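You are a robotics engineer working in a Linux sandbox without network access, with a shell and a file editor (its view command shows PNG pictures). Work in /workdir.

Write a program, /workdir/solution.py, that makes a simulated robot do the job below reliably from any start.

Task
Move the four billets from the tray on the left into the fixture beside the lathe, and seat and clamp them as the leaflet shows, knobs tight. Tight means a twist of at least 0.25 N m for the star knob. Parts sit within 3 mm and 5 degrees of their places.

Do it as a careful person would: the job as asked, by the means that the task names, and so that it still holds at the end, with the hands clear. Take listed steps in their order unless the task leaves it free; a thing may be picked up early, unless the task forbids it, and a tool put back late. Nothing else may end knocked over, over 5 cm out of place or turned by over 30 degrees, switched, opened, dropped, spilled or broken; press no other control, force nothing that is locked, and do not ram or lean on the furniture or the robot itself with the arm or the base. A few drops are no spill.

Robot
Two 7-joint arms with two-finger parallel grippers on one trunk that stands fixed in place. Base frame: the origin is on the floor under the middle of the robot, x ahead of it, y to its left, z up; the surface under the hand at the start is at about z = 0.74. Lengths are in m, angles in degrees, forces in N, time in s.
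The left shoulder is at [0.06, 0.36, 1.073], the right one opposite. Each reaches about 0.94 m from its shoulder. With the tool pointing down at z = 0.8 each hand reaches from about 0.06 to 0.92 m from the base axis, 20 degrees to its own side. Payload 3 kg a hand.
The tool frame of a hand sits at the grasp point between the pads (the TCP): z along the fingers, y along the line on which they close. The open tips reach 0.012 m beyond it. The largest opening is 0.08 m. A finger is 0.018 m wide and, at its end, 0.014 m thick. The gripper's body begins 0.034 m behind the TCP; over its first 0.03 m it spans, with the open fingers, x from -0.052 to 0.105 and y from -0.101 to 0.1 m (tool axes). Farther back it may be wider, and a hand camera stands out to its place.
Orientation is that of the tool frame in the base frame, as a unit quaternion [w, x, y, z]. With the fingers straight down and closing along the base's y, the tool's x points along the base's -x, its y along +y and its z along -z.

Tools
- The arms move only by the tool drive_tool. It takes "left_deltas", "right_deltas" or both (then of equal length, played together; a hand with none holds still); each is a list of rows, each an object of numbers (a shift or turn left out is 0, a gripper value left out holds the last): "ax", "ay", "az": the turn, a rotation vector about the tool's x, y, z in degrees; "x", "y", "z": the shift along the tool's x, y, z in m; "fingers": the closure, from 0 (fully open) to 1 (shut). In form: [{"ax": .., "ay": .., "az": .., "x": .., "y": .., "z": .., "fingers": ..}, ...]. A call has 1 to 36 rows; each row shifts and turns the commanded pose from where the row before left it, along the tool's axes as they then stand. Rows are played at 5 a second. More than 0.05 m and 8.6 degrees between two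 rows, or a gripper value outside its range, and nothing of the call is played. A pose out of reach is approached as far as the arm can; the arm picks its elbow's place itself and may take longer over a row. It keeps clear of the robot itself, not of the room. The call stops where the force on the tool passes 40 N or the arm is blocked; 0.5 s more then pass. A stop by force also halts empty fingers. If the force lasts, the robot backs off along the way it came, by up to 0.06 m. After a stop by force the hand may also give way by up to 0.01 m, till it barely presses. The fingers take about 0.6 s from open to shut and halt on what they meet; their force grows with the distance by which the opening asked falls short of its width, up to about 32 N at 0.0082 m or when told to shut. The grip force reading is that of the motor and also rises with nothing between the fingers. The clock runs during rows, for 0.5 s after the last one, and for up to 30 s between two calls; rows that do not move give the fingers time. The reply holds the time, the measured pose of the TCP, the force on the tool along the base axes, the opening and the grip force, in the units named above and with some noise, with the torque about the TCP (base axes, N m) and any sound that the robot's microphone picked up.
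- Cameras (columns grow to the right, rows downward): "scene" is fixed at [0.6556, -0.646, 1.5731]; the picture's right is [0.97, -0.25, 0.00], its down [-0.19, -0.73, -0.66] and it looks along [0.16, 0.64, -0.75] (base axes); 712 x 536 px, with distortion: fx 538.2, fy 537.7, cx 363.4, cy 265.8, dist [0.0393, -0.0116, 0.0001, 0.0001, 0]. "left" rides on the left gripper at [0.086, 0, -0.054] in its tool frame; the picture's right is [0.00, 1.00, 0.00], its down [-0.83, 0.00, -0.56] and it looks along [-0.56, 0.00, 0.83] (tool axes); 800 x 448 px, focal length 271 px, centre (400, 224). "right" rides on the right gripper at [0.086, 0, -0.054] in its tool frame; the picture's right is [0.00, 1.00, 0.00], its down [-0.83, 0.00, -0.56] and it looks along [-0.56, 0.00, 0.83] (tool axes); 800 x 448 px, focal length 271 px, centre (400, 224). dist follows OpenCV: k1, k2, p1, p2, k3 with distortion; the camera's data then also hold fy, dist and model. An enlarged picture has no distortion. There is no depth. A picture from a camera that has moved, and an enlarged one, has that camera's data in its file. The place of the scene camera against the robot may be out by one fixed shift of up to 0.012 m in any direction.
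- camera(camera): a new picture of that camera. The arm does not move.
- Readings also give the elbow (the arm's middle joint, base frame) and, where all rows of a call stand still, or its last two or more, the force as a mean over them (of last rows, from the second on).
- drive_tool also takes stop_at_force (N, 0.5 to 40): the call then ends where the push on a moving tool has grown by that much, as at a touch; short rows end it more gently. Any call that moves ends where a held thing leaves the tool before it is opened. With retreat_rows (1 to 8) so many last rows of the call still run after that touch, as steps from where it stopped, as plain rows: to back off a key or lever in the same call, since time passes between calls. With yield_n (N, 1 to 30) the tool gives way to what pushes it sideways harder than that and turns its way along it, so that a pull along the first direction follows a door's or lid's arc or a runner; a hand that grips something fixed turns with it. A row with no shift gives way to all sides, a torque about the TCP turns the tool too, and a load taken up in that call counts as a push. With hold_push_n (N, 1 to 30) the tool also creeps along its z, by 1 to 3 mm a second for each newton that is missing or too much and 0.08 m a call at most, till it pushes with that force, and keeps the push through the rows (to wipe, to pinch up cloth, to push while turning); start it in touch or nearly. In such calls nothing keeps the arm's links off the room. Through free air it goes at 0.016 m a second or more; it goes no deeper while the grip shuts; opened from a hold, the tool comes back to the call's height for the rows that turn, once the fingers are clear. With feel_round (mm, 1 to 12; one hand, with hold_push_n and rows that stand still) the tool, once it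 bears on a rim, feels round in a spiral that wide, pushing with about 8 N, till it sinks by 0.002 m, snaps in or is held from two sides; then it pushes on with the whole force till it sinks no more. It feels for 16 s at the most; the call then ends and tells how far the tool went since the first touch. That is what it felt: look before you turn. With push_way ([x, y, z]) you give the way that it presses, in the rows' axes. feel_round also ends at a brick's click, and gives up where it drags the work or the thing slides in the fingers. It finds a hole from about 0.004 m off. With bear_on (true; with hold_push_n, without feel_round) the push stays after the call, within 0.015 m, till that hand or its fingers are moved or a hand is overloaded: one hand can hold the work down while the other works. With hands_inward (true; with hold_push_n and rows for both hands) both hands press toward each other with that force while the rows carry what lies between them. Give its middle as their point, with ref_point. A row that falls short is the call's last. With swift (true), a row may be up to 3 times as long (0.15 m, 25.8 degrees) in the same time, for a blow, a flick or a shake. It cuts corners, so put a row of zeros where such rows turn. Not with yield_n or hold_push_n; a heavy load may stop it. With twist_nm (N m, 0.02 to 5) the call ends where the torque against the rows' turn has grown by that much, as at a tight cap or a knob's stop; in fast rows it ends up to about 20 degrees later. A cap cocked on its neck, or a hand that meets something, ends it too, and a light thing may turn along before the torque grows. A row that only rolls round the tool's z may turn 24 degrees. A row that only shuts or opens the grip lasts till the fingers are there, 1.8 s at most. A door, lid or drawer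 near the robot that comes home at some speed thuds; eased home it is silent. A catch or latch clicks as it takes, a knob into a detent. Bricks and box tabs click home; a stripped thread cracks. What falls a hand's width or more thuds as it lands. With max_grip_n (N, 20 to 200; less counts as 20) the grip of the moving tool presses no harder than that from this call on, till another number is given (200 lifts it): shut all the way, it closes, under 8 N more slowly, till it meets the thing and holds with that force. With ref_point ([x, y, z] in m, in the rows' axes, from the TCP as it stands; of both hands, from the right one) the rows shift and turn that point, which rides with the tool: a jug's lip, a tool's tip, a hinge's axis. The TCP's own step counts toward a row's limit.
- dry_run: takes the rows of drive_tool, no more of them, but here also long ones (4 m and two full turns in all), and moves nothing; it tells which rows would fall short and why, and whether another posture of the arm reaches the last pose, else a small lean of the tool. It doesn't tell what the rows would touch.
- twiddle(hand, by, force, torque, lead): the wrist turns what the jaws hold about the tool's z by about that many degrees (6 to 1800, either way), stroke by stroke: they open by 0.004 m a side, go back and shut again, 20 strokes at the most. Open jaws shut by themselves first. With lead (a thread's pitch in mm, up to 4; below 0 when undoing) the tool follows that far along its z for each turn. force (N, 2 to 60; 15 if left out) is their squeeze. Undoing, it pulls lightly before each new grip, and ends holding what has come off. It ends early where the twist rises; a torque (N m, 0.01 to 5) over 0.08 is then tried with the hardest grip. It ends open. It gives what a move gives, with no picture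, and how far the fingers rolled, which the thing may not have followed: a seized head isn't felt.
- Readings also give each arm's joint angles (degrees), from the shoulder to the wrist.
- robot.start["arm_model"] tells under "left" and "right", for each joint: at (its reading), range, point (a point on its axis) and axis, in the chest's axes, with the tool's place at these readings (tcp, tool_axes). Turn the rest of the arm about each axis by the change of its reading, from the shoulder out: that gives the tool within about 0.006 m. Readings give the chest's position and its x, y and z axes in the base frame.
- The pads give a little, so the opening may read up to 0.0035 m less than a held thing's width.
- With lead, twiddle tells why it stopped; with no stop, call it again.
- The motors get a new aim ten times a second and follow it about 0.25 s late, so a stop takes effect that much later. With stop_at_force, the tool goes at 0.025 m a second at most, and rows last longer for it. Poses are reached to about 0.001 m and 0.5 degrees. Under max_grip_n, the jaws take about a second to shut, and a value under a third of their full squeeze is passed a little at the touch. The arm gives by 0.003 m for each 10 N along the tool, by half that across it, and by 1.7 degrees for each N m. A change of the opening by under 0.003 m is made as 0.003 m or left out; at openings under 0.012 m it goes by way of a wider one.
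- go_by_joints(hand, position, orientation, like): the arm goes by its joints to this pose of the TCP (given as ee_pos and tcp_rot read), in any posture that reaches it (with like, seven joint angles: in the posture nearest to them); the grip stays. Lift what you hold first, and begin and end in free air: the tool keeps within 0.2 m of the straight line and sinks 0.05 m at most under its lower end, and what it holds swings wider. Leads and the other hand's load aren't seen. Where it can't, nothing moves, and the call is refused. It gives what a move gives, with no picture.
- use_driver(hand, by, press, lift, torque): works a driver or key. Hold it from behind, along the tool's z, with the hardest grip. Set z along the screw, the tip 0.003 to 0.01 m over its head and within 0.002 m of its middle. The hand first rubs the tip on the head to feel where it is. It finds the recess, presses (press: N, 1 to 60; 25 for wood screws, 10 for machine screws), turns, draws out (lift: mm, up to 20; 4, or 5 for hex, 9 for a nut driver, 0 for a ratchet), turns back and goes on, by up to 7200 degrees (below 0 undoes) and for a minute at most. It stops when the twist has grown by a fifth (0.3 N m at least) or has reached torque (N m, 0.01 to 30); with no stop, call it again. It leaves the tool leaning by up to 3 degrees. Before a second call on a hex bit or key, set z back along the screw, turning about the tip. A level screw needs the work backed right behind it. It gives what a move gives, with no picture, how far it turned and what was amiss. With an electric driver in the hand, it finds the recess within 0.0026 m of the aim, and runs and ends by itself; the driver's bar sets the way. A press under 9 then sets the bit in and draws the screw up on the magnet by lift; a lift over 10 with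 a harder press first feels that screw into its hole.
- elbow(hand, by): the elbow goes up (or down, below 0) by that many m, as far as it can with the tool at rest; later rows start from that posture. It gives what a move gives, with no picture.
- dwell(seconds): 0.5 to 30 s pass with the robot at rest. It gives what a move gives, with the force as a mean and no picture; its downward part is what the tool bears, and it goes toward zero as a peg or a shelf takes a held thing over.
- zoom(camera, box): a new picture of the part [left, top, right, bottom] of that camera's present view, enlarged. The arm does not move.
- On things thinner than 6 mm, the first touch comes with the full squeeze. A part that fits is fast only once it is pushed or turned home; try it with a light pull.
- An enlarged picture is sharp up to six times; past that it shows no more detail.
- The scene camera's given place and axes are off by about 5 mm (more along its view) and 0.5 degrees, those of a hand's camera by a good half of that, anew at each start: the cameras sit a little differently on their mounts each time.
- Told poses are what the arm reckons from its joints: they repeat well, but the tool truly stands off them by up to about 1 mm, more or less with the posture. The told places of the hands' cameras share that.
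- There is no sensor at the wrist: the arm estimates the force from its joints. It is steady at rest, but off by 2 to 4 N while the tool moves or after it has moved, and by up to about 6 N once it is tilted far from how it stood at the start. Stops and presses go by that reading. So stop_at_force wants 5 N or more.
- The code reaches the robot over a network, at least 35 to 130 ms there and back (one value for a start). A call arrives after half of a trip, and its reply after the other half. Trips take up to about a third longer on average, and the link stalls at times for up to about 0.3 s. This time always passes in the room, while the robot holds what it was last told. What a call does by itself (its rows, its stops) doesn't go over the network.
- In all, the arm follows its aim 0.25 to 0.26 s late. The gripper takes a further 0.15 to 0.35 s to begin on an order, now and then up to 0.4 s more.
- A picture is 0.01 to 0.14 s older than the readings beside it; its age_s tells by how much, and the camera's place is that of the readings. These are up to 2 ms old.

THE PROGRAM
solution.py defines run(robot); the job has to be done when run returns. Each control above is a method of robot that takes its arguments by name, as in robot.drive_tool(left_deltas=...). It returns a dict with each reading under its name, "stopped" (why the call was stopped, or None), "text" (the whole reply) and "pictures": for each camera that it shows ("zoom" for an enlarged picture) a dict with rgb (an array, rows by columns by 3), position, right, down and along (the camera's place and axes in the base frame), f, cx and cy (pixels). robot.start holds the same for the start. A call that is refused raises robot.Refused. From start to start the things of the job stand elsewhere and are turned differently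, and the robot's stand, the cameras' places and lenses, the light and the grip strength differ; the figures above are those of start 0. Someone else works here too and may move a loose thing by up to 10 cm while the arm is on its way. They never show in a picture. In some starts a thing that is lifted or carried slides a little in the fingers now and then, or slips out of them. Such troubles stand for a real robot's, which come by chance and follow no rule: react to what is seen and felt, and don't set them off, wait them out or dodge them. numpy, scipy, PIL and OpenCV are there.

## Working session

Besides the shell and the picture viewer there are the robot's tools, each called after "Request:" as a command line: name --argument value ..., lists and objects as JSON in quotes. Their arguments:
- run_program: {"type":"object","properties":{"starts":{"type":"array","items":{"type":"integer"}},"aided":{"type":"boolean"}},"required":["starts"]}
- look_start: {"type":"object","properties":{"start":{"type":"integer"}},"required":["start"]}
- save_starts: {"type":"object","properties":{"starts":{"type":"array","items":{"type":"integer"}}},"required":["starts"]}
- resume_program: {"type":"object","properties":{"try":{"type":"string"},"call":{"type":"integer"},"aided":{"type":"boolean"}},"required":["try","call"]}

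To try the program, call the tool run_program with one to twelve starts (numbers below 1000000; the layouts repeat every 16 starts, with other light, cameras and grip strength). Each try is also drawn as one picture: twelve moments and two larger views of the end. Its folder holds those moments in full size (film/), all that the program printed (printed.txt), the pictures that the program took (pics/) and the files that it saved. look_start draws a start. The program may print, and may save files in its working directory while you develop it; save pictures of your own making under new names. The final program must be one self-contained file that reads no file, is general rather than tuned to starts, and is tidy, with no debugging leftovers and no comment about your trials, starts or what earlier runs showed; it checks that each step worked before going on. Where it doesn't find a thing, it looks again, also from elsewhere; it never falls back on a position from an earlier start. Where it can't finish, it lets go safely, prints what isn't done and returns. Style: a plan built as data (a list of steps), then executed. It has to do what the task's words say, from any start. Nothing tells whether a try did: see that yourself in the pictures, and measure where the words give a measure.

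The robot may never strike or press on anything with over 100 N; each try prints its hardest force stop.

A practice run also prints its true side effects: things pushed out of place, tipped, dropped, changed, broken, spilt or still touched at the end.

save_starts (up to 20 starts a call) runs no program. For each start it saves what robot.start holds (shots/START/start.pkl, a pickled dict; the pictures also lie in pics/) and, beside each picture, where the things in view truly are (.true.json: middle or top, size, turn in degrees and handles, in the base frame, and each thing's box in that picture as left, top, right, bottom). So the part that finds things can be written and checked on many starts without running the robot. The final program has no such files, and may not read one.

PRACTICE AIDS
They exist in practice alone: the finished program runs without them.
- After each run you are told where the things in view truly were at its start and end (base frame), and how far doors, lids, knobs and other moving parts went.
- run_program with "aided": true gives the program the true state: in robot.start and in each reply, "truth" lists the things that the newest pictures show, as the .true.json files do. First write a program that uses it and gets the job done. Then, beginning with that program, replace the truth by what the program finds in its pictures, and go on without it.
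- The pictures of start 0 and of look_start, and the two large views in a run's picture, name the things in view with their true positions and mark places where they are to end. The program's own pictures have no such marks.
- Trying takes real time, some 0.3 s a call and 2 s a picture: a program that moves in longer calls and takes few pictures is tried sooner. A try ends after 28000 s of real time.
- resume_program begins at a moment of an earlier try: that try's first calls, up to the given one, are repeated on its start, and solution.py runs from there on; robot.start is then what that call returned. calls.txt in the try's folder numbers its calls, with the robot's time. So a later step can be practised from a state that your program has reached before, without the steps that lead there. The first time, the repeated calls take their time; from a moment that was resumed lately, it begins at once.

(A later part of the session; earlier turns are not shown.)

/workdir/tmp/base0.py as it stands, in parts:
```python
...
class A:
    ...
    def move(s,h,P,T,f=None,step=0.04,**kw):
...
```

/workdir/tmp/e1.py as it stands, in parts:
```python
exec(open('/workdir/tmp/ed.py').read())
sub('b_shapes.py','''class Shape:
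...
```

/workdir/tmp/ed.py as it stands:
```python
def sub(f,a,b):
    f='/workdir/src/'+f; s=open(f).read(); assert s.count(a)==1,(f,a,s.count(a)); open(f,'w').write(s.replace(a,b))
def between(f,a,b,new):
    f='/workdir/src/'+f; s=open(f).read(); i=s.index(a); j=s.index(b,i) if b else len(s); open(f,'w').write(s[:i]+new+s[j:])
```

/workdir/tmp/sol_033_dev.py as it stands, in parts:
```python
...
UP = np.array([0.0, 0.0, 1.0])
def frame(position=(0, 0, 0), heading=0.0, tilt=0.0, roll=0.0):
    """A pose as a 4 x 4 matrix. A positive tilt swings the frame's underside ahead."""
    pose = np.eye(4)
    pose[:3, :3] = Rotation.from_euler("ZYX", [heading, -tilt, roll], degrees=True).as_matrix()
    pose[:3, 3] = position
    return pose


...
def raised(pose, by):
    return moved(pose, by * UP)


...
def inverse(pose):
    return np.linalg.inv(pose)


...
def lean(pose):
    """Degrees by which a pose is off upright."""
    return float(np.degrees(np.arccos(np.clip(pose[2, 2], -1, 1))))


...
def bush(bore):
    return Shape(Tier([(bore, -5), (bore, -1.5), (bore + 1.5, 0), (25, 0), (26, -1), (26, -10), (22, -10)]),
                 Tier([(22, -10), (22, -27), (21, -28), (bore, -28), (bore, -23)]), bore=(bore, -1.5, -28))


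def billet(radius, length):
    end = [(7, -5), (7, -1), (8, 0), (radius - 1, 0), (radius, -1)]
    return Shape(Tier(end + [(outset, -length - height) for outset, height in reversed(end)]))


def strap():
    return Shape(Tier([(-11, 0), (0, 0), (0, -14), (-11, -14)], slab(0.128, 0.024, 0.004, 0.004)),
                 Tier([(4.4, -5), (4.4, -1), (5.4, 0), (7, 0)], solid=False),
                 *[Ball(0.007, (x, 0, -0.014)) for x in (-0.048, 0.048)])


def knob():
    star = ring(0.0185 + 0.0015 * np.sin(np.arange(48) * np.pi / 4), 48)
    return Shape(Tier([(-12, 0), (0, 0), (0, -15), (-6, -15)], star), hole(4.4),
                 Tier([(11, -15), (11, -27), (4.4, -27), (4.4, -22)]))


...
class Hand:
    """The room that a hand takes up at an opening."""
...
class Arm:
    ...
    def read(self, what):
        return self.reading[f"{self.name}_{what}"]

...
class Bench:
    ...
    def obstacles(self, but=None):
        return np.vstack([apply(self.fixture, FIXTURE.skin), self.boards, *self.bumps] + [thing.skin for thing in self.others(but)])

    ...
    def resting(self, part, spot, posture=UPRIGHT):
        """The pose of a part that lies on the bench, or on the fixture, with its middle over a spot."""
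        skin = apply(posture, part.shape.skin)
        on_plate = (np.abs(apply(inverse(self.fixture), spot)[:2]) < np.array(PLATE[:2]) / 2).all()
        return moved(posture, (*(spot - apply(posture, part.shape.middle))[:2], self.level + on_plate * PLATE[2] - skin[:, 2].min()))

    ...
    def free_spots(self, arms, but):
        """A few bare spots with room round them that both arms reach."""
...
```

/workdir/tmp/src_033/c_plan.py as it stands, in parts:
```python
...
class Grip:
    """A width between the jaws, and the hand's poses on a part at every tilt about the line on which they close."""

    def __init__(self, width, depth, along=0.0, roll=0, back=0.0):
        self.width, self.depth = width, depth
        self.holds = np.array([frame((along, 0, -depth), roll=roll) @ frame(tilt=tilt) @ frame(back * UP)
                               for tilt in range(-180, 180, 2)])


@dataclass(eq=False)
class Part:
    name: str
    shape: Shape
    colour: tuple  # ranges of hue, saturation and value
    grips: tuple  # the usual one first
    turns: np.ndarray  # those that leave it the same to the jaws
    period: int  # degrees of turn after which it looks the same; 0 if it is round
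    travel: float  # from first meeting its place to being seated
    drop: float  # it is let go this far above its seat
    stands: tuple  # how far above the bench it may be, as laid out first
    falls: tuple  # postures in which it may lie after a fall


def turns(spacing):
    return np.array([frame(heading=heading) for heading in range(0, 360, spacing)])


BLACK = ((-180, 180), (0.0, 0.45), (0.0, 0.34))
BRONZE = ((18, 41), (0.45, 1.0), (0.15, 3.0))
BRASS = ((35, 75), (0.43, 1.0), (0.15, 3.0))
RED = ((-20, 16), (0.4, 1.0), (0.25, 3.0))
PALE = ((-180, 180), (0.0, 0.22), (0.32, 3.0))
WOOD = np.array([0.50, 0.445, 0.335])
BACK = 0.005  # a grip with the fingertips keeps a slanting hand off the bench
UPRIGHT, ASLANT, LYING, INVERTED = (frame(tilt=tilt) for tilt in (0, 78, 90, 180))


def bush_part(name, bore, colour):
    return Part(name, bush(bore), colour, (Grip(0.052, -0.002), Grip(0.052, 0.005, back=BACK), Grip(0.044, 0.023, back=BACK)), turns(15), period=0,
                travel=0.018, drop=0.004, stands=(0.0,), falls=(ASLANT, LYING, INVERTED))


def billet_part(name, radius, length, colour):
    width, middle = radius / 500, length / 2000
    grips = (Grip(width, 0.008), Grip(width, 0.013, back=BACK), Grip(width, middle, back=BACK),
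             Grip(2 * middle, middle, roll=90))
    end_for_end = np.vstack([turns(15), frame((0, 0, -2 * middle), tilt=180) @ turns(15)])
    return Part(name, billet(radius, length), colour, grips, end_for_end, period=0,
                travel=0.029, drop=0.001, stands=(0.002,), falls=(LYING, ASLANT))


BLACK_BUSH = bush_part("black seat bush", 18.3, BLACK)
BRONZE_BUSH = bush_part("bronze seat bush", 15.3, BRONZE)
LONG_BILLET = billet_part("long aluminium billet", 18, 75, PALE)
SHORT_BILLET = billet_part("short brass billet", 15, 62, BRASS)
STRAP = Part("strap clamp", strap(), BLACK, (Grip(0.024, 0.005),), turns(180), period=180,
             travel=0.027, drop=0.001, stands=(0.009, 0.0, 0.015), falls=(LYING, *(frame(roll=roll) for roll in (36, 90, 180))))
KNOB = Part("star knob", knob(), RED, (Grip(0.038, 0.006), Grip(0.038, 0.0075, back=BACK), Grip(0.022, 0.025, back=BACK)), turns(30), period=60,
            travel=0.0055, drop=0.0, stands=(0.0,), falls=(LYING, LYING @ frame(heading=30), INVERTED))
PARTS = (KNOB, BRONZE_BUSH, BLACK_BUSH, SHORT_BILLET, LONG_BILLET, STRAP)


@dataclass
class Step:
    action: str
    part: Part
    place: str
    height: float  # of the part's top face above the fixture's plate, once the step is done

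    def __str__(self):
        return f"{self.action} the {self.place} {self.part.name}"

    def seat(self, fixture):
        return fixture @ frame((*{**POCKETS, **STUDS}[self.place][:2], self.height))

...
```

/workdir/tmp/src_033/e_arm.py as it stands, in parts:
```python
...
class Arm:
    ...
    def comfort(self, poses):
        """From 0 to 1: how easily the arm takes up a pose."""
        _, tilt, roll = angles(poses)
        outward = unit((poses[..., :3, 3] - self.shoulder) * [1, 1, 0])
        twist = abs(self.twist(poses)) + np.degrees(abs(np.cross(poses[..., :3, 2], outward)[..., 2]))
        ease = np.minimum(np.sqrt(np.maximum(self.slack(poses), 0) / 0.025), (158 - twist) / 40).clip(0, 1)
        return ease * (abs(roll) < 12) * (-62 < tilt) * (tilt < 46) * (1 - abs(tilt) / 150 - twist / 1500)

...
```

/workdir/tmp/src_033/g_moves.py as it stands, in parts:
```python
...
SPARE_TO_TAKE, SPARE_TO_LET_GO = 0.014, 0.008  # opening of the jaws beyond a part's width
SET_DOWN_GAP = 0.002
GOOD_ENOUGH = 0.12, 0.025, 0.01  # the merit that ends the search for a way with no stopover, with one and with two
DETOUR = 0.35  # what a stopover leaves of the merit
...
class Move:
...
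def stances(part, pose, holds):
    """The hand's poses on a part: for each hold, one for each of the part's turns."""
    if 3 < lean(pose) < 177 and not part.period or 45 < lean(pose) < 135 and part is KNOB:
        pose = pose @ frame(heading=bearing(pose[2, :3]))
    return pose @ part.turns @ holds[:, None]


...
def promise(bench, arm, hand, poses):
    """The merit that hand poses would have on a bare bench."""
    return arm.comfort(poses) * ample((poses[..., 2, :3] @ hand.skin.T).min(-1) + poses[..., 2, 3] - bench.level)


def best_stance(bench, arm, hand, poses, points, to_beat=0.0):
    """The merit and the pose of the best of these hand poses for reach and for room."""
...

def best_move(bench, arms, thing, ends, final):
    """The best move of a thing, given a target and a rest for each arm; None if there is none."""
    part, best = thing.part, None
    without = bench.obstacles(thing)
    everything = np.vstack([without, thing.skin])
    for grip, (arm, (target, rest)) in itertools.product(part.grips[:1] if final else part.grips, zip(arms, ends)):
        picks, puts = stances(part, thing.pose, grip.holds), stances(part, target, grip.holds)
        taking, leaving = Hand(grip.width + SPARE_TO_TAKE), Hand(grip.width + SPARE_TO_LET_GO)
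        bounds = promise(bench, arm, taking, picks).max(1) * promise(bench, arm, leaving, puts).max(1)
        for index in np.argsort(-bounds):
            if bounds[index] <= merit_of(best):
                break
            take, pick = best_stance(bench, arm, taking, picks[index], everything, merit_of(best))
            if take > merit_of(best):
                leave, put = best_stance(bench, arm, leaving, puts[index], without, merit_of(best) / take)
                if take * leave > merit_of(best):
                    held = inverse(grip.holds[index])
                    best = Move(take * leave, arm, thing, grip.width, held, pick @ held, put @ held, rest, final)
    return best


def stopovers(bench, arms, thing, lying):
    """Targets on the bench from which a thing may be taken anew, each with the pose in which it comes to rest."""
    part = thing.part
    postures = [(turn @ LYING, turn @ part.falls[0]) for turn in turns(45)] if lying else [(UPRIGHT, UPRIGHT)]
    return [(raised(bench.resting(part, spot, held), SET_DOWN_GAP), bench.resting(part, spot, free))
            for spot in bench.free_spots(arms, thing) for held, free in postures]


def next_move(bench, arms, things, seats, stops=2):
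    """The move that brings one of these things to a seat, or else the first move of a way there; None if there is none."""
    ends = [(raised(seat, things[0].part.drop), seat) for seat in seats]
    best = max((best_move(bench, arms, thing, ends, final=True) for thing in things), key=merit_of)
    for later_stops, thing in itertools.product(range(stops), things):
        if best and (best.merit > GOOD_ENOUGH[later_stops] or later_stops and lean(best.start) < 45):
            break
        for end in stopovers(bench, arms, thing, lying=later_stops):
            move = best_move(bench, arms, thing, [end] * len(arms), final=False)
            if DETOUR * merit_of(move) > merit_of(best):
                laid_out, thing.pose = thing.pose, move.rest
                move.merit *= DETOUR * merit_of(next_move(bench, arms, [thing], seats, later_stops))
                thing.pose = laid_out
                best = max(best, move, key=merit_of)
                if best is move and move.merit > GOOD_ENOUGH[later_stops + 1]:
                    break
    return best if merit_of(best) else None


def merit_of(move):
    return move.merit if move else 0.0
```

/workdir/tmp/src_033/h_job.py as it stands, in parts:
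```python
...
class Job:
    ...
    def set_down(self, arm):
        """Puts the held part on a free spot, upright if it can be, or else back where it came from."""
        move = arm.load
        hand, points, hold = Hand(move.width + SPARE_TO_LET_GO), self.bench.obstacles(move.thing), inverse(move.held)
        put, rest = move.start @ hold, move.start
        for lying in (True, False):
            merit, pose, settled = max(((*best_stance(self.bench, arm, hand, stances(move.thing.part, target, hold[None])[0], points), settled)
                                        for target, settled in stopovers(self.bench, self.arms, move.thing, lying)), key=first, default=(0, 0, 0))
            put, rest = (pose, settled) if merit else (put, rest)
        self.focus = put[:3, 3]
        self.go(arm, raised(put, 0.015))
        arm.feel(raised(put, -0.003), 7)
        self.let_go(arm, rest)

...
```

View /workdir/runs/033_start96/film.png

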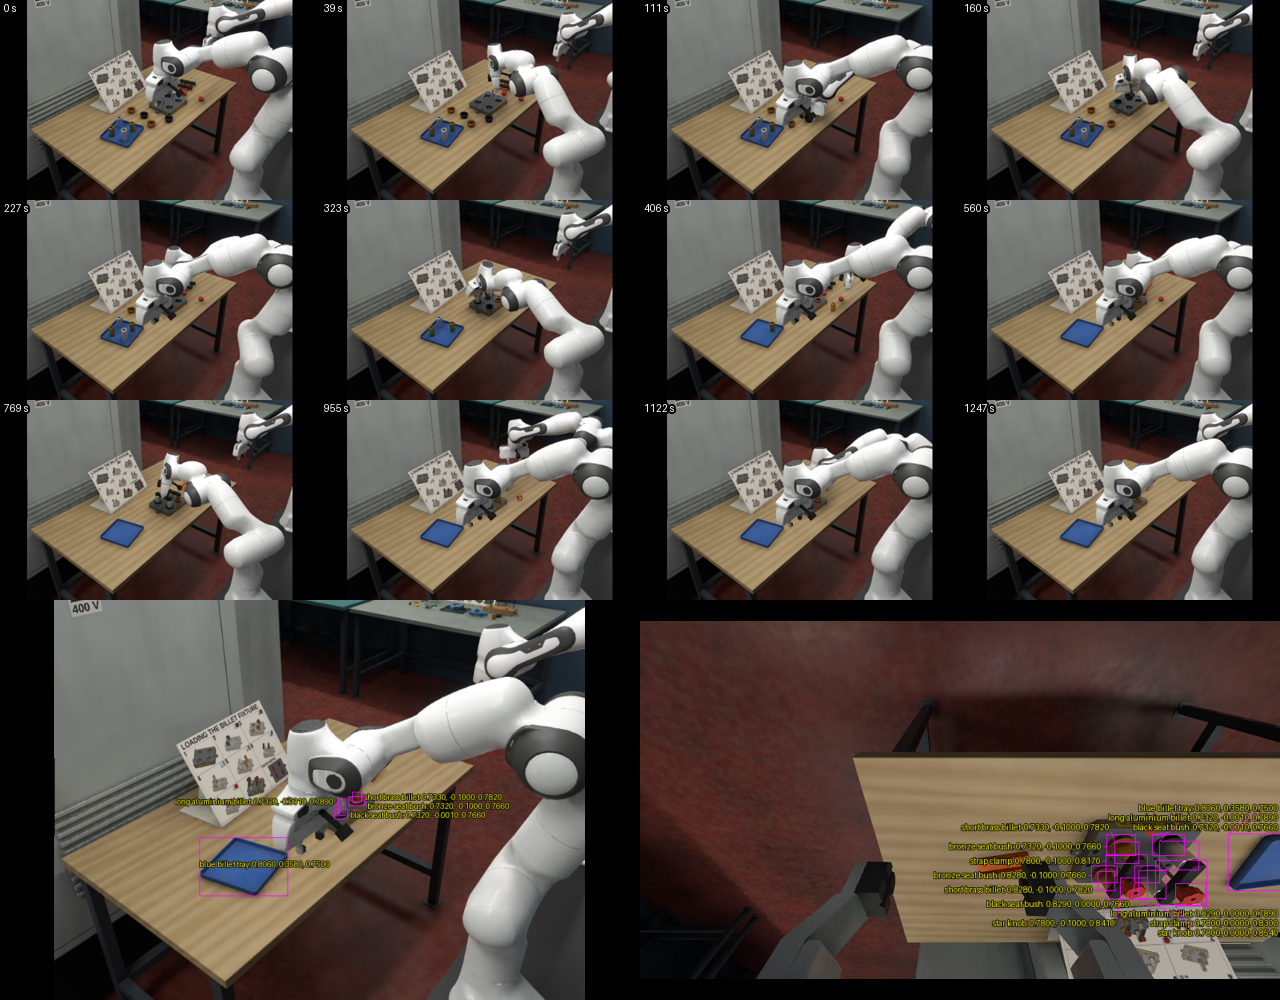

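```bash
cd /workdir; sed -n '/^\[482/,/^\[540/p' runs/033_start96/trace.txt | cut -c1-200 | head -40; cat tmp/v5.py tmp/v6.py tmp/v7.py; cat tmp/drop.py; cat tmp/t10.py
```

```text
[482 896s 1016r]    stop drive_tool stopped in row 5 (right hand): the held thing left the tool; the commanded pose is now the measured one
[482 896s 1016r]    afresh [-149.6 -130.6  -41.4] [-0.1  0.3 18.3]
[482 896s 1016r] ## seat the right star knob: the right arm stopped in row 5 (right hand): the held thing left the tool; the commanded pose is now the measured one (score 0.85)
[489 915s 1047r] stock True missing [('star knob', 1)]
[493 939s 1076r] stock True missing []
[493 939s 1076r]       star knob [ 654.8 -243.1  764. ] [ 44.  -11.4  34.2] lean 36 
[493 939s 1076r] MOVE right star knob final 0.3 w38 lean 36>0 pick [ 651.8 -241.3  759.2] [-21.5   0.6   5.9] sl 204 put [780.6 -99.2 855.7] [60. 36.  0.] sl 116
[496 960s 1091r]   on 0.72 [ 656.4 -244.3  764.8] [ 43.2 -20.8  49.5] 
[496 960s 1091r]   took False 0.0524 0.0
[496 960s 1091r] MOVE right star knob final 0.46 w38 lean 53>0 pick [ 652.2 -241.9  761.2] [-29.9 -22.6   0. ] sl 129 put [780.6 -99.2 855.7] [60. 30.  0.] sl 108
[499 963s 1094r]   on 0.74 [ 657.1 -244.5  763.4] [-10.7 -51.3  15. ] 
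[503 970s 1099r]   feel 10 left [-0.5 -0.2 -0.4] F [2.  2.  0.7]
[504 972s 1101r]   took True 0.0385 29.8
[506 978s 1111r]   hold 0.76 loc [-0.2 -0.4  0.6] shift [-1.6 -0.3  1.4] turn [-0.4 -0.9  0.2] 
[513 985s 1119r]   ease True probes 0 left [-0.2 -0.3  0.6] cmd [0. 0. 0.]
[516 988s 1123r]   on 0.84 [780.6 -99.5 862.8] [10.9  0.   0. ] 
[516 988s 1123r]   is_at True [-0.  -0.3  1.1] [11.  0.  0.]
[516 988s 1123r] ## done: seat the right star knob (score 0.84)
[521 997s 1127r]   feel 10 left [-0.4 -0.2 -0.5] F [2.8 0.5 2.1]
[622 1227s 1398r]    stop drive_tool stopped in row 5 (right hand): the torque grew by the amount asked; the commanded pose is now the measured one
[622 1227s 1398r]    afresh [-0.9 -0.9  0.5] [18.5  0.1 86.5]
[629 1235s 1411r]   pull_up 0.63 idle 0.1 left 42 F [-1.6 -0.2  1.5] 29.8
[632 1239s 1416r]   on 0.85 [780.6 -99.8 855.3] [44.8  0.   0. ] 
[632 1239s 1416r]   is_at True [ 0.  -0.6  1.1] [44.8  0.   0. ]
[632 1239s 1416r] ## done: tighten the right star knob (score 0.85)
# zoomed hold pictures: v5.py RUN:call ...
exec(open('/workdir/tmp/dev.py').read())
ims=[]
for a in sys.argv[1:]:
    run,c=a.split(':'); l=looks(run)[int(c)]; p=lpic(l)
    part=PN[l['load'][0]]; pose=l['pose']@l['load'][1]
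    for items in ([],[(part.shape,pose,[])]):
        im=draw(p,[(part.shape,raised(pose,5),[])]*0+items,zoom=3)
        c0=(p.project(apply(pose,[0,0,-.012]))*3)
        im=cv2.getRectSubPix(im,(620,480),(float(c0[0]),float(c0[1]))); cv2.putText(im,a,(5,20),0,.6,(255,255,0),2); ims.append(im)
save(ims,2)
# v6.py RUN:call:partkey[:zoom] -> picture with the nearest thing of that kind as believed after (next look's things)
exec(open('/workdir/tmp/dev.py').read())
ims=[]
for a in sys.argv[1:]:
    run,c,key,*z=a.split(':'); L=looks(run); l=L[int(c)]; p=lpic(l); z=float(z[0]) if z else 2
    cs=sorted(L); nxt=L[cs[min(cs.index(int(c))+1,len(cs)-1)]]
    n,pose,_=min([t for t in nxt['things'] if key in t[0]],key=lambda t:np.linalg.norm(t[1][:3,3]-l['pose'][:3,3]))
    for items in ([],[(PN[n].shape,pose,[])]):
        im=draw(p,items,zoom=z)
        c0=(p.project(apply(pose,[0,0,-.012]))*z)
        im=cv2.getRectSubPix(im,(620,520),(float(c0[0]),float(c0[1]))); cv2.putText(im,a,(5,20),0,.6,(255,255,0),2); ims.append(im)
save(ims,2)
# v7.py RUN:call ... whole pictures with loose things (as believed at the next look) drawn
exec(open('/workdir/tmp/dev.py').read())
ims=[]
for a in sys.argv[1:]:
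    run,c=a.split(':'); L=looks(run); cs=sorted(L); c=min(k for k in cs if k>=int(c)); l=L[c]; p=lpic(l)
    nxt=L[cs[min(cs.index(c)+2,len(cs)-1)]]
    im=draw(p,[(PN[n].shape,pose,[]) for n,pose,s in nxt['things'] if not s]); cv2.putText(im,f'{run}:{c}',(5,20),0,.6,(255,255,0),2); ims.append(im)
save(ims,2)

# ---- DEV: injected drops
_D = dict(rng=np.random.default_rng(int(1e4 * abs(sum(_ for _ in [0.0])))), due=False, n=0, p=DROP_P)
def _arm_drop(j, m):
    if _D['n'] == 0 and not _D.get('seeded'):
        _D['rng'] = np.random.default_rng(int(j.bench.fixture[0, 3] * 1e7) % 100000); _D['seeded'] = True
    _D['due'] = lean(m.start) < 5 and _D['n'] < DROP_MAX and id(m.thing) not in _D and _D['rng'].random() < _D['p'][m.thing.part.name.split()[-1]]
_wrap(Job, 'lower', None, _arm_drop)
_follow = Arm.follow
def _dropping(arm, poses, **o):
    if not (_D['due'] and arm.load and len(poses) > 8): return _follow(arm, poses, **o)
    _D['due'] = False; _D['n'] += 1
    k = int(_D['rng'].integers(1, min(len(poses) - 3, 30)))
    rows = [arm.row_to(p) for p in poses[:k + 3]]; rows[k]['fingers'] = float(1 - (arm.load.width + 0.012) / 0.08) if arm.load.width < 0.06 else 0.0
    arm.drive(rows); arm.start_afresh()
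    _log('DROP', arm.load.thing.part.name, _p(poses[k + 1] @ arm.load.held))
    return 'dropped it on purpose'
Arm.follow = _dropping
PLAN[:] = [s for s in PLAN if s.action == 'seat']
# kinematic dry test of the whole plan with truth poses, charts from the start pictures
exec(open('/workdir/tmp/dev.py').read())
import json,os
def truth_of(s):
    T={}
    for f in glob.glob(f'/workdir/shots/{s}/pics/*.true.json'):
        d=json.load(open(f))
        for t in (d if isinstance(d,list) else d.get('things',d.get('truth'))):
            if t['name'] in PN: T[(t['name'],tuple(np.round(t['centre'],3)))]=t
    return list(T.values())
def setup(s):
    st=pickle.load(open(f'/workdir/shots/{s}/start.pkl','rb'))
    job=Job(Fake(st)); fx=frame((.78,-.05,.77))
    job.bench=b=Bench(fx)
    b.things=[Thing(PN[t['name']],tpose(t)) for t in truth_of(s)]
    if os.path.exists(f'/workdir/tmp/chart{s+32}.pkl'):
        _,b.seen,b.bare,b.pale,b.clutter,b.boards=pickle.load(open(f'/workdir/tmp/chart{s+32}.pkl','rb'))
    else:
        ps=[a.picture(st['pictures'][a.name]) for a in job.arms]
        for p in ps:
            around = apply(fx, ring(0.17, 72) - PLATE[2] * UP)
            p.balance=p.balance*WOOD/np.median(p.colours(around)[p.shows(around,[(FIXTURE.solids,fx)])],0)
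        b.chart(ps)
    for a in job.arms:
        a.fixture=fx; a.reading=dict(st); a.pose=a.rest
        a.measured=(lambda a=a:a.pose)
        def follow(poses,a=a,**o):
            job.rows+=len(poses)
            if poses: a.pose=poses[-1]
            m=min([a.slack(p) for p in poses],default=1)
            if m<0: print('   !! slack',m)
            if 'twist_nm' in o: return 'twist'
        a.follow=follow
        def sf(o,a=a):
            a.reading[a.name+'_grip_width']=o or (a.load.width if a.load else job.w); a.reading[a.name+'_grasp_force']=0 if o else 25
            return o or (a.load.width if a.load else job.w)
        a.set_fingers=sf
        a.pull_up=lambda g,i:1
        a.reading[a.name+'_moment']=[0,0,0]
    job.rows=0
    job.check_on=lambda *a,**k:None; job.check_hold=lambda a:np.zeros(3)
    return job
if __name__=='__main__':
  for s in [int(a) for a in sys.argv[1:]] or range(16):
    job=setup(s); t=time.time(); out=[]
    take=job.take
    def tk(m):
        job.w=m.width; pick=m.start@inverse(m.held); put=m.target@inverse(m.held)
        out.append(f"{m.arm.name[0]}{'' if m.final else '*'}{m.merit:.2f}/{angles(pick)[1]:.0f}")
        return take(m)
    job.take=tk
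    print(s,len(job.bench.things),end=' ')
    for step in PLAN:
        job.cur=step.part
        try:
            for k in range(3):
                if getattr(job,step.action)(step): break
            else: out.append('LOOP')
        except Trouble as e: out.append(f'<{step}: {e}>'); break
    print(' '.join(out),'rows',job.rows,round(time.time()-t),'s',flush=True)
```

```bash
cd /workdir; cat runs/032_start12/printed.txt | cut -c1-250; tail -20 runs/032_start12/trace.txt | cut -c1-220; tail -5 runs/032_start12/calls.txt | cut -c1-400
```

```text
found 0.77 [ 822.3 -273.1  749.9] [113.   -0.9  90.1] err [ 0.7  0.7 -2. ] ttilt 90
pick roll 0 r -90 w 0.0139 F [0.4, 0.6, 6.2] gap 0.0152
  held 0.0139 0.7 was [  0.    7.  -15.8] [180.   -0.9  90.1] is [ -1.2   9.9 -15.9] [-180.     1.4   78.4] err [ 2.2  2.8 -2.2] ttilt 90
put roll 42.0 tcp h 0.049 [-15.6, 40.6, 14.7, 108.8, 48.0, 46.5, -42.5]
found 0.83 [ 662.3 -259.5  738. ] [  -1.1    0.  -179.3] err [ 1.3  0.4 -1.5] ttilt 180
Stopping: the right arm fell short
Not done: seat the far left black seat bush; seat the near left black seat bush; seat the far right bronze seat bush; seat the near right bronze seat bush; seat the far left long aluminium billet; seat the near left long aluminium billet; seat the fa
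calls 22 pics 3 sim 593s real 50s cpu 3s mem 148
[18 582s 44r]    afresh [0.3 2.3 5.2] [ 0.8 -0.1  0.3]
[19 584s 44r]    afresh [0.4 2.4 5.2] [0.7 0.2 0.4]
[19 584s 44r] ## Stopping: the right arm fell short (score 0.83)
[19 584s 44r] ## Not done: seat the far left black seat bush; seat the near left black seat bush; seat the far right bronze seat bush; seat the near right bronze seat bush; seat the far left long aluminium billet; seat t
[21 592s 49r]    afresh [-2.7  3.5 -6.7] [-1.4 -0.3 -0.7]
329 582.4 s drive_tool
330 583.6 s drive_tool
331 585.9 s drive_tool
332 592.1 s drive_tool
333 593.3 s drive_tool
```

```bash
cd /workdir; for r in 033_start96 033_start97 033_start101 022_start9; do echo == $r; grep -B4 -A1 -E "stop drive_tool.*left the tool" runs/$r/trace.txt | cut -c1-200; done; grep -l "left the tool" runs/*/trace.txt runs/*/printed.txt
```

```text
== 033_start96
[79 177s 261r]   on 0.80 [721.6 196.8 768.2] [-75.   0.   0.] 
[83 183s 265r]   feel 10 left [ 0.6  0.3 -0.2] F [ 2.2 -0.4 -0.7]
[84 185s 267r]   took True 0.051 29.5
[86 190s 275r]   hold 0.79 loc [ 0.3 -0.   0.7] shift [-0.1  1.   0.7] turn [-0.  -0.1 -0. ] 
[87 191s 277r]    stop drive_tool stopped in row 4 (left hand): the held thing left the tool; the commanded pose is now the measured one
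[87 191s 277r]    afresh [ 0.8 -0.1 36.1] [ 0.2 -0.4 -0.1]
--
[200 369s 465r]   on 0.81 [838.7 410.4 806.6] [-15.   0.   0.] 
[204 376s 469r]   feel 10 left [-0.  -0.1  0.2] F [1.1 0.4 1. ]
[205 377s 472r]   took True 0.0297 30.1
[207 385s 483r]   hold 0.85 loc [ 0.5 -0.2  0.4] shift [-1.1  1.  -0.3] turn [ 0.1  0.3 -0. ] 
[208 387s 484r]    stop drive_tool stopped in row 4 (left hand): the held thing left the tool; the commanded pose is now the measured one
[208 387s 484r]    afresh [ 0.4  0.4 11.6] [-0.4 -0.1 -0.3]
--
[473 879s 1003r]    afresh [-3.3 -2.4 -0.1] [-0.3 -0.3  0. ]
[476 886s 1008r]   on 0.85 [ 631.  -230.8  767.5] [107.9   0.    0. ] 
[480 893s 1012r]   feel 10 left [0.  0.4 0. ] F [1.7 0.1 1.6]
[481 895s 1014r]   took True 0.0375 29.9
[482 896s 1016r]    stop drive_tool stopped in row 5 (right hand): the held thing left the tool; the commanded pose is now the measured one
[482 896s 1016r]    afresh [-149.6 -130.6  -41.4] [-0.1  0.3 18.3]
== 033_start97
[76 154s 237r] MOVE right bronze seat bush final 0.13 w52 lean 0>0 pick [711.  139.9 769.4] [45. 12.  0.] sl 17 put [ 828.1 -100.4  784.4] [-0.2 12.   0. ] sl 28
[80 169s 248r]   on 0.76 [710.7 139.5 767.2] [45.  0.  0.] 
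[84 175s 252r]   feel 10 left [-0.1  0.1  0.1] F [-0.3  0.5  0.5]
[85 177s 254r]   took True 0.0518 26.4
[86 179s 255r]    stop drive_tool stopped in row 5 (right hand): the held thing left the tool; the commanded pose is now the measured one
[86 179s 255r]    afresh [-116.9  239.9  -26.7] [ 9.3 -0.  44.1]
== 033_start101
[312 532s 668r] MOVE right star knob final 0.71 w38 lean 0>0 pick [ 647.5 -223.2  761.4] [82.9  8.   0. ] sl 202 put [780.9  -0.3 867.4] [59.8  8.   0. ] sl 25
[315 538s 673r]   on 0.87 [ 648.2 -222.9  766.5] [112.6   0.   -0. ] 
[319 544s 676r]   feel 10 left [ 0.2 -0.4 -0.1] F [ 2.3 -0.1  0.3]
[320 546s 678r]   took True 0.0374 41.7
[321 548s 679r]    stop drive_tool stopped in row 6 (right hand): the held thing left the tool; the commanded pose is now the measured one
[321 548s 679r]    afresh [-132.6 -223.1  -44. ] [ 3.1 -0.2 22.5]
== 022_start9
[206 342s] MOVE right long aluminium billet final 0.52 pick [612.7 201.  807. ] [90. 22. -0.] sl 63 put [828.3  -0.8 818.5] [15.1 22.  -0. ] sl 23
[212 358s]   on 0.88 [613.  201.2 815.7] [-15.   0.  -0.] err [ 0.  -0.8  1.2] ttilt 0
[216 363s]   feel 10 left [0.1 0.2 0. ] F [-1.7 -1.2  1.1]
[217 365s]   took True 0.0357 36.9
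[218 367s]    stop drive_tool stopped in row 5 (right hand): the held thing left the tool; the commanded pose is now the measured one
[218 367s] ## seat the far left long aluminium billet: the right arm did not get there: stopped in row 5 (right hand): the held thing left the tool; the commanded pose is now the measured one (score 0
runs/022_start9/trace.txt
runs/023_start49/trace.txt
runs/027_start74/trace.txt
runs/030_start10/trace.txt
runs/030_start6/trace.txt
runs/030_start7/trace.txt
runs/033_start101/trace.txt
runs/033_start96/trace.txt
runs/033_start97/trace.txt
runs/010_start0/printed.txt
runs/011_start0/printed.txt
runs/022_start9/printed.txt
runs/023_start49/printed.txt
runs/027_start74/printed.txt
runs/030_start10/printed.txt
runs/030_start6/printed.txt
runs/033_start101/printed.txt
runs/033_start96/printed.txt
runs/033_start97/printed.txt
```

```bash
cd /workdir
python - <<'E'
exec(open('tmp/ed.py').read())
between('c_plan.py','    falls: tuple','BLACK = (','''    falls: tuple  # postures in which it may lie after a fall
    stopovers: tuple  # how it may be put on the bench last before it is seated, and how before that


def turns(spacing):
    return np.array([frame(heading=heading) for heading in range(0, 360, spacing)])


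def laid_over(rest):
    """Postures in which a part is let go after a quarter turn, each with that in which it comes to rest."""
    return [(turn @ LYING, turn @ rest) for turn in turns(45)]


''')
between('c_plan.py','UPRIGHT, ASLANT, LYING','PARTS = (','''UPRIGHT, ASLANT, LYING, INVERTED = (frame(tilt=tilt) for tilt in (0, 78, 90, 180))
STANDING = [(UPRIGHT, UPRIGHT)]


def bush_part(name, bore, colour):
    grips = (Grip(0.052, -0.002), Grip(0.052, 0.005, back=BACK), Grip(0.044, 0.023, back=BACK))
    return Part(name, bush(bore), colour, grips, turns(15), period=0, travel=0.018, drop=0.004, stands=(0.0,),
                falls=(ASLANT, LYING, INVERTED), stopovers=(STANDING, laid_over(ASLANT)))


def billet_part(name, radius, length, colour):
    width, middle = radius / 500, length / 2000
    grips = (Grip(width, 0.008), Grip(width, 0.013, back=BACK), Grip(width, middle, back=BACK),
             Grip(2 * middle, middle, roll=90))
    end_for_end = np.vstack([turns(15), frame((0, 0, -2 * middle), tilt=180) @ turns(15)])
    return Part(name, billet(radius, length), colour, grips, end_for_end, period=0, travel=0.029, drop=0.001,
                stands=(0.002,), falls=(LYING, ASLANT), stopovers=(STANDING, laid_over(LYING)))


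def strap_part():
    """On its round feet a strap rolls over, so it is stood on end to be taken anew."""
    rolls = np.radians([0, 35, -35, 60, -60, 90])
    grips = [Grip(0.024 * np.cos(roll) + 0.014 * abs(np.sin(roll)), 0.007, along, np.degrees(roll), back=0.007)
             for roll in rolls for along in (0.02, 0.04)]
    return Part("strap clamp", strap(), BLACK, (Grip(0.024, 0.005), *grips), turns(180), period=180, travel=0.027,
                drop=0.001, stands=(0.009, 0.015), falls=(LYING, *(frame(roll=roll) for roll in (36, 90, 180))),
                stopovers=(laid_over(LYING),) * 2)


def knob_part():
    grips = (Grip(0.038, 0.006), Grip(0.038, 0.0075, back=BACK), Grip(0.022, 0.025, back=BACK))
    falls = [frame(tilt=tilt) @ frame(heading=spin) for tilt in (54, 90) for spin in (0, 30)]
    return Part("star knob", knob(), RED, grips, turns(30), period=60, travel=0.0055, drop=0.0, stands=(0.0,),
                falls=(*falls, INVERTED), stopovers=(STANDING, laid_over(LYING)))


BLACK_BUSH = bush_part("black seat bush", 18.3, BLACK)
BRONZE_BUSH = bush_part("bronze seat bush", 15.3, BRONZE)
LONG_BILLET = billet_part("long aluminium billet", 18, 75, PALE)
SHORT_BILLET = billet_part("short brass billet", 15, 62, BRASS)
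STRAP, KNOB = strap_part(), knob_part()
''')
between('g_moves.py','def stopovers(','def next_move','''def stopovers(bench, arms, thing, postures):
    """Targets on the bench from which a thing may be taken anew, each with the pose in which it comes to rest."""
    return [(raised(bench.resting(thing.part, spot, held), SET_DOWN_GAP), bench.resting(thing.part, spot, free))
            for spot in bench.free_spots(arms, thing) for held, free in postures]


''')
sub('g_moves.py','stopovers(bench, arms, thing, lying=later_stops)','stopovers(bench, arms, thing, thing.part.stopovers[later_stops])')
between('h_job.py','        hand, points, hold = Hand(move.width + SPARE_TO_LET_GO), self','        self.focus = put[:3, 3]','''        thing, hold = move.thing, inverse(move.held)
        hand, points = Hand(move.width + SPARE_TO_LET_GO), self.bench.obstacles(thing)
        best, put, rest = 0.0, move.start @ hold, move.start
        for postures, worth in zip(thing.part.stopovers, (1.0, 0.01)):
            for target, settled in stopovers(self.bench, self.arms, thing, postures):
                merit, pose = best_stance(self.bench, arm, hand, stances(thing.part, target, hold[None])[0], points)
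                if merit * worth > best:
                    best, put, rest = merit * worth, pose, settled
''')
E
python tmp/t10.py; python tmp/t12.py 1 8,9 3
```

```text
0 12 r0.08/18 l0.44/2 l*0.09/0 r0.29/10 l0.06/-44 l0.51/22 l0.82/0 l*0.20/0 r0.68/10 l0.68/12 r0.07/8 r0.05/0 r0.72/8 r0.81/0 rows 1443 9 s
1 12 r0.08/18 l0.30/8 r0.24/12 l*0.04/34 r0.49/0 l0.52/22 l0.83/0 l*0.20/0 r0.68/10 l0.69/12 r0.07/8 r0.05/0 r0.72/8 r0.81/0 rows 1504 7 s
2 12 r0.08/18 l0.35/4 r0.11/20 l0.06/-44 l0.52/22 l0.83/0 l*0.20/0 r0.68/10 l0.69/12 r0.66/8 r0.05/0 r0.72/8 r0.81/0 rows 1413 9 s
3 12 r0.08/18 l0.44/0 r0.30/10 l0.07/28 l0.52/22 l0.83/0 l*0.20/0 r0.68/10 l0.69/12 r0.07/8 r0.05/0 l0.72/8 r0.81/0 rows 1445 9 s
4 12 r0.08/18 l0.49/0 r0.29/10 l0.07/-44 l0.52/22 l0.83/0 l*0.20/0 r0.68/10 l0.69/12 r0.06/8 r0.04/22 r0.72/8 r0.80/0 rows 1361 9 s
5 12 r0.08/18 l0.47/0 r0.28/10 l0.09/26 l0.52/22 l0.82/0 l*0.20/0 r0.68/10 l0.69/12 r0.68/8 r0.05/0 r0.71/8 r0.80/0 rows 1366 7 s
6 12 r0.08/18 l0.43/0 r0.22/14 l0.09/26 l0.51/22 l0.82/0 l*0.20/0 r0.68/10 l0.68/12 r0.07/8 r0.04/8 r0.72/8 r0.80/0 rows 1365 8 s
7 12 r0.08/18 l0.49/0 r0.29/10 l0.15/24 l0.51/22 l0.79/2 l*0.20/0 r0.68/10 l0.68/12 r0.06/10 r0.03/24 r0.72/8 r0.80/0 rows 1358 7 s
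8 12 l0.07/18 l0.49/0 r0.30/10 l0.14/24 l0.52/22 l0.83/0 l*0.20/0 r0.68/10 l0.69/12 r0.07/8 r0.04/22 r0.72/8 r0.80/0 rows 1308 7 s
9 12 r0.08/18 l0.48/0 r0.18/14 l0.12/24 l0.51/22 l0.82/0 l*0.20/0 r0.68/10 l0.69/12 r0.07/8 r0.05/0 r0.71/8 r0.81/0 rows 1350 7 s
10 12 r0.08/18 l0.49/0 r0.29/10 l0.07/28 l0.51/22 l0.81/0 l*0.20/0 r0.68/10 l0.69/12 r0.06/8 r0.04/22 r0.72/8 r0.80/0 rows 1353 9 s
11 12 r0.08/18 l0.31/6 r0.29/10 l0.04/-42 l0.51/22 l0.82/0 l*0.20/0 r0.68/10 l0.68/12 r0.67/8 r0.05/0 r0.72/8 r0.81/0 rows 1466 7 s
12 12 r0.08/18 l0.43/0 r0.22/14 l*0.06/34 r0.49/0 l0.51/22 l0.82/0 l*0.20/0 r0.68/10 l0.68/12 r0.07/8 r0.04/24 r0.72/8 r0.81/0 rows 1571 7 s
13 12 r0.08/18 l0.49/0 r0.21/14 l0.07/-44 l0.51/22 l0.82/0 l*0.20/0 r0.68/10 l0.68/12 r0.06/8 r0.03/24 r0.72/8 r0.81/0 rows 1398 8 s
14 12 r0.08/18 l0.40/4 r0.12/18 l0.07/-44 l0.51/22 l0.74/6 l*0.20/0 r0.68/10 l0.68/12 r0.06/8 r0.04/6 r0.71/8 r0.80/0 rows 1485 8 s
15 12 r0.08/18 l0.49/0 r0.28/10 l0.06/-44 l0.52/22 l0.75/6 l*0.20/0 r0.68/10 l0.69/12 r0.07/8 r0.05/0 r0.71/8 r0.80/0 rows 1454 8 s
left strap clamp lean 90 [ 0.79 -0.32] h-107 r*0.10 w28 0>0; l0.29 w24 -46>44; 0s
left strap clamp lean 90 [ 0.89 -0.21] h166 r0.11 w24 -46>44; 1s
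left strap clamp lean 90 [ 0.83 -0.22] h44 r*0.05 w28 0>0; l0.29 w24 -46>44; 0s
left strap clamp lean 36 [ 0.8  -0.21] h-120 <no hand can bring a strap clamp to its place> 1s
left strap clamp lean 36 [ 0.81 -0.22] h-50 r*0.02 w28 30>-60; r0.34 w24 -46>44; 1s
left strap clamp lean 36 [ 0.92 -0.27] h128 <no hand can bring a strap clamp to its place> 1s
left strap clamp lean 90 [ 0.72 -0.26] h-10 <no hand can bring a strap clamp to its place> 1s
left strap clamp lean 90 [ 0.75 -0.32] h-179 r*0.00 w14 30>-60; r0.33 w24 -46>44; 2s
left strap clamp lean 90 [ 0.79 -0.25] h137 r*0.00 w14 30>-60; r0.33 w24 -46>44; 1s
left strap clamp lean 180 [ 0.77 -0.26] h-66 <no hand can bring a strap clamp to its place> 1s
left strap clamp lean 180 [ 0.85 -0.24] h37 <no hand can bring a strap clamp to its place> 1s
left strap clamp lean 180 [ 0.76 -0.28] h131 <no hand can bring a strap clamp to its place> 1s
right strap clamp lean 90 [ 0.82 -0.42] h-162 r*0.04 w28 0>0; l0.12 w24 -60>30; 0s
right strap clamp lean 90 [ 0.83 -0.36] h12 r*0.04 w28 0>0; l0.12 w24 -60>30; 0s
right strap clamp lean 90 [ 0.87 -0.37] h-143 r*0.03 w28 6>6; l0.12 w24 -60>30; 3s
right strap clamp lean 36 [ 0.9  -0.37] h167 <no hand can bring a strap clamp to its place> 1s
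right strap clamp lean 36 [ 0.74 -0.34] h2 r*0.01 w28 30>-60; r0.18 w24 -60>30; 1s
right strap clamp lean 36 [ 0.94 -0.31] h-43 <no hand can bring a strap clamp to its place> 1s
right strap clamp lean 90 [ 0.76 -0.42] h-93 r*0.00 w14 -46>44; r0.18 w24 -60>30; 5s
right strap clamp lean 90 [ 0.9  -0.29] h-166 <no hand can bring a strap clamp to its place> 1s
right strap clamp lean 90 [ 0.77 -0.37] h-128 r*0.01 w14 30>-60; l0.16 w24 -60>30; 12s
right strap clamp lean 180 [ 0.89 -0.33] h-154 <no hand can bring a strap clamp to its place> 1s
right strap clamp lean 180 [ 0.78 -0.45] h36 <no hand can bring a strap clamp to its place> 1s
right strap clamp lean 180 [ 0.8  -0.49] h-77 <no hand can bring a strap clamp to its place> 1s
```

```bash
cd /workdir; python - <<'E'
exec(open('tmp/ed.py').read())
between('c_plan.py','    def __init__(self, width, depth, along','@dataclass(eq=False)','''    def __init__(self, width, depth, along=0.0, roll=0, out=0.0, back=0.0):
        self.width, self.depth = width, depth
        middle = frame((along, 0, -depth), roll=roll) @ frame(out * UP)
        self.holds = np.array([middle @ frame(tilt=tilt) @ frame(back * UP) for tilt in range(-180, 180, 2)])


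''')
between('c_plan.py','    rolls = np.radians','def knob_part','''    grips = [Grip(np.abs(frame(roll=roll)[1, 1:3]) @ (0.024, 0.014), 0.007, along, roll, out=0.005 if roll % 90 else 0.011)
             for roll in range(0, 360, 30) for along in (0.02, 0.04)]
    falls = [frame(roll=roll) for roll in (36, 90, 180)]
    return Part("strap clamp", strap(), BLACK, (Grip(0.024, 0.005), *grips), turns(180), period=180, travel=0.027,
                drop=0.001, stands=(0.009, 0.015), falls=(LYING, *falls),
                stopovers=(laid(LYING, LYING), [way for fall in falls for way in laid(fall, fall)]))


''')
between('c_plan.py','def laid_over','BLACK = (','''def laid(held, rest):
    """At each heading, the posture in which a part is let go and that in which it comes to rest."""
    return [(turn @ held, turn @ rest) for turn in turns(45)]


''')
s=open('src/c_plan.py').read().replace('laid_over(','laid(LYING, '); open('src/c_plan.py','w').write(s)
sub('e_arm.py','(abs(roll) < 12)','(abs(roll) < 16)')
E
python tmp/t12.py 1 8,9 4
```

```text
left strap clamp lean 90 [ 0.79 -0.32] h-107 r*0.10 w28 0>0; l0.29 w24 -46>44; 0s
left strap clamp lean 90 [ 0.89 -0.21] h166 r0.11 w24 -46>44; 2s
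left strap clamp lean 90 [ 0.83 -0.22] h44 r*0.09 w28 0>0; l0.29 w24 -46>44; 0s
left strap clamp lean 90 [ 0.8  -0.21] h150 r*0.09 w28 0>0; l0.28 w24 -46>44; 0s
left strap clamp lean 36 [ 0.81 -0.22] h-50 <no hand can bring a strap clamp to its place> 26s
left strap clamp lean 36 [ 0.92 -0.27] h128 <no hand can bring a strap clamp to its place> 4s
left strap clamp lean 36 [ 0.72 -0.26] h-10 <no hand can bring a strap clamp to its place> 30s
left strap clamp lean 36 [ 0.75 -0.32] h-179 <no hand can bring a strap clamp to its place> 29s
left strap clamp lean 90 [ 0.79 -0.25] h137 r*0.01 w14 30>-60; l0.34 w24 -46>44; 22s
left strap clamp lean 90 [ 0.77 -0.26] h-66 r*0.00 w14 30>-60; r0.32 w24 -46>44; 18s
left strap clamp lean 90 [ 0.85 -0.24] h37 r*0.00 w14 -22>-22; r*0.04 w14 30>-60; r0.32 w24 -46>44; 28s
left strap clamp lean 90 [ 0.76 -0.32] h-150 r*0.03 w14 -46>44; l0.29 w24 -46>44; 0s
left strap clamp lean 180 [ 0.82 -0.15] h-99 r*0.00 w24 14>14; l*0.02 w24 -50>40; l0.35 w24 -46>44; 89s
left strap clamp lean 180 [ 0.83 -0.25] h-175 r*0.01 w24 30>-60; l0.35 w24 -48>42; 43s
left strap clamp lean 180 [ 0.87 -0.21] h102 r*0.00 w24 24>24; l*0.02 w24 30>-60; r0.32 w24 -46>44; 96s
left strap clamp lean 180 [ 0.9  -0.29] h-15 <no hand can bring a strap clamp to its place> 4s
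right strap clamp lean 90 [ 0.76 -0.36] h-88 r*0.04 w28 0>0; l0.12 w24 -60>30; 0s
right strap clamp lean 90 [ 0.81 -0.24] h-149 r*0.04 w28 0>0; l0.12 w24 -60>30; 0s
right strap clamp lean 90 [ 0.74 -0.33] h38 r*0.04 w28 0>0; l0.12 w24 -60>30; 0s
right strap clamp lean 90 [ 0.74 -0.45] h177 r0.07 w24 -62>28; 3s
right strap clamp lean 36 [ 0.75 -0.4 ] h-128 <no hand can bring a strap clamp to its place> 36s
right strap clamp lean 36 [ 0.78 -0.38] h35 <no hand can bring a strap clamp to its place> 37s
right strap clamp lean 36 [ 0.85 -0.38] h112 <no hand can bring a strap clamp to its place> 33s
right strap clamp lean 36 [ 0.83 -0.42] h99 <no hand can bring a strap clamp to its place> 36s
Still running in the background as job /tmp/bash_jobs.1000/ef6dce71ca43 (pid 6919).
```

```bash
cd /workdir; kill -- -$(cat /tmp/bash_jobs.1000/ef6dce71ca43/pid); python - <<'E'
exec(open('tmp/ed.py').read())
between('c_plan.py','    grips = [Grip(np.abs(frame','    falls = [frame(roll','''    sides = [(0.024, 0, 0.012), (0.014, 90, 0.011), (0.0277, 36, 0.007), (0.0277, -36, 0.007)]
    grips = [Grip(width, 0.007, along, roll + over, out) for width, roll, out in sides
             for over in (0, 180) for along in (0.02, 0.04)]
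''')
between('g_moves.py','def best_move(','def stopovers','''def best_move(bench, arms, thing, ends, final, to_beat):
    """The best move of a thing, given a target and a rest for each arm; None if none has enough merit."""
    part, best = thing.part, None
    without = bench.obstacles(thing)
    everything = np.vstack([without, thing.skin])
    for grip, (arm, (target, rest)) in itertools.product(part.grips[:1] if final else part.grips, zip(arms, ends)):
        picks, puts = stances(part, thing.pose, grip.holds), stances(part, target, grip.holds)
        taking, leaving = hand_at(grip.width + SPARE_TO_TAKE), hand_at(grip.width + SPARE_TO_LET_GO)
        bounds = promise(bench, arm, taking, picks).max(1) * promise(bench, arm, leaving, puts).max(1)
        for index in np.argsort(-bounds):
            if bounds[index] <= to_beat:
                break
            take, pick = best_stance(bench, arm, taking, picks[index], everything, to_beat)
            if take > to_beat:
                leave, put = best_stance(bench, arm, leaving, puts[index], without, to_beat / take)
                if take * leave > to_beat:
                    held, to_beat = inverse(grip.holds[index]), take * leave
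                    best = Move(to_beat, arm, thing, grip.width, held, pick @ held, put @ held, rest, final)
    return best


'''.replace('hand_at','Hand'))
between('g_moves.py','def next_move(','def merit_of','''def next_move(bench, arms, things, seats, stops=2, to_beat=0.0):
    """The move that brings one of these things to a seat, or else the first move of a way there; None if there is none."""
    ends = [(raised(seat, things[0].part.drop), seat) for seat in seats]
    best = max((best_move(bench, arms, thing, ends, True, to_beat) for thing in things), key=merit_of)
    for later_stops, thing in itertools.product(range(stops), things):
        if best and (best.merit > GOOD_ENOUGH[later_stops] or later_stops and lean(best.start) < 30):
            break
        for end in stopovers(bench, arms, thing, thing.part.stopovers[later_stops]):
            bar = max(merit_of(best), to_beat) / DETOUR
            if move := best_move(bench, arms, thing, [end] * len(arms), False, bar / DETOUR ** later_stops):
                laid_out, thing.pose = thing.pose, move.rest
                move.merit *= DETOUR * merit_of(next_move(bench, arms, [thing], seats, later_stops, bar / move.merit))
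                thing.pose = laid_out
                best = max(best, move, key=merit_of)
                if best is move and move.merit > GOOD_ENOUGH[later_stops + 1]:
                    break
    return best


''')
sub('g_moves.py','0.12, 0.025, 0.01 ','0.12, 0.015, 0.004 ')
E
timeout 550 python tmp/t12.py 1 8,9 3
```

```text
left strap clamp lean 90 [ 0.79 -0.32] h-107 r*0.10 w28 0>0; l0.29 w24 -46>44; 0s
left strap clamp lean 90 [ 0.89 -0.21] h166 r0.11 w24 -46>44; 1s
left strap clamp lean 90 [ 0.83 -0.22] h44 r*0.09 w28 0>0; l0.29 w24 -46>44; 0s
left strap clamp lean 36 [ 0.8  -0.21] h-120 r*0.00 w28 0>0; r*0.02 w28 -46>44; l0.28 w24 -46>44; 1s
left strap clamp lean 36 [ 0.81 -0.22] h-50 r*0.03 w28 28>-62; r0.34 w24 -46>44; 0s
left strap clamp lean 36 [ 0.92 -0.27] h128 <no hand can bring a strap clamp to its place> 3s
left strap clamp lean 90 [ 0.72 -0.26] h-10 r*0.00 w14 18>18; r*0.04 w14 30>-60; r0.32 w24 -46>44; 24s
left strap clamp lean 90 [ 0.75 -0.32] h-179 r*0.00 w14 0>0; r*0.03 w14 -46>44; l0.28 w24 -46>44; 1s
left strap clamp lean 90 [ 0.79 -0.25] h137 r*0.01 w14 30>-60; l0.34 w24 -46>44; 23s
left strap clamp lean 180 [ 0.77 -0.26] h-66 r*0.01 w24 0>0; l*0.02 w24 -46>44; r0.33 w24 -46>44; 1s
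left strap clamp lean 180 [ 0.85 -0.24] h37 r*0.00 w24 -6>-6; r*0.02 w24 -46>44; r0.33 w24 -46>44; 14s
left strap clamp lean 180 [ 0.76 -0.28] h131 <no hand can bring a strap clamp to its place> 3s
right strap clamp lean 90 [ 0.82 -0.42] h-162 r*0.04 w28 0>0; l0.12 w24 -60>30; 0s
right strap clamp lean 90 [ 0.83 -0.36] h12 r*0.04 w28 0>0; l0.12 w24 -60>30; 0s
right strap clamp lean 90 [ 0.87 -0.37] h-143 r*0.04 w28 4>4; l0.12 w24 -60>30; 5s
right strap clamp lean 36 [ 0.9  -0.37] h167 <no hand can bring a strap clamp to its place> 3s
right strap clamp lean 36 [ 0.74 -0.34] h2 r*0.01 w28 28>-62; r0.17 w24 -60>30; 27s
right strap clamp lean 36 [ 0.94 -0.31] h-43 <no hand can bring a strap clamp to its place> 2s
right strap clamp lean 90 [ 0.76 -0.42] h-93 r*0.01 w14 30>-60; r0.16 w24 -58>32; 29s
right strap clamp lean 90 [ 0.9  -0.29] h-166 <no hand can bring a strap clamp to its place> 3s
right strap clamp lean 90 [ 0.77 -0.37] h-128 r*0.02 w14 -46>44; l0.16 w24 -60>30; 0s
right strap clamp lean 180 [ 0.89 -0.33] h-154 r*0.00 w24 -46>44; r0.18 w24 -60>30; 21s
right strap clamp lean 180 [ 0.78 -0.45] h36 r*0.01 w24 -46>44; r0.18 w24 -60>30; 28s
right strap clamp lean 180 [ 0.8  -0.49] h-77 r*0.00 w24 0>0; r*0.01 w24 -52>38; r0.17 w24 -60>30; 58s
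```

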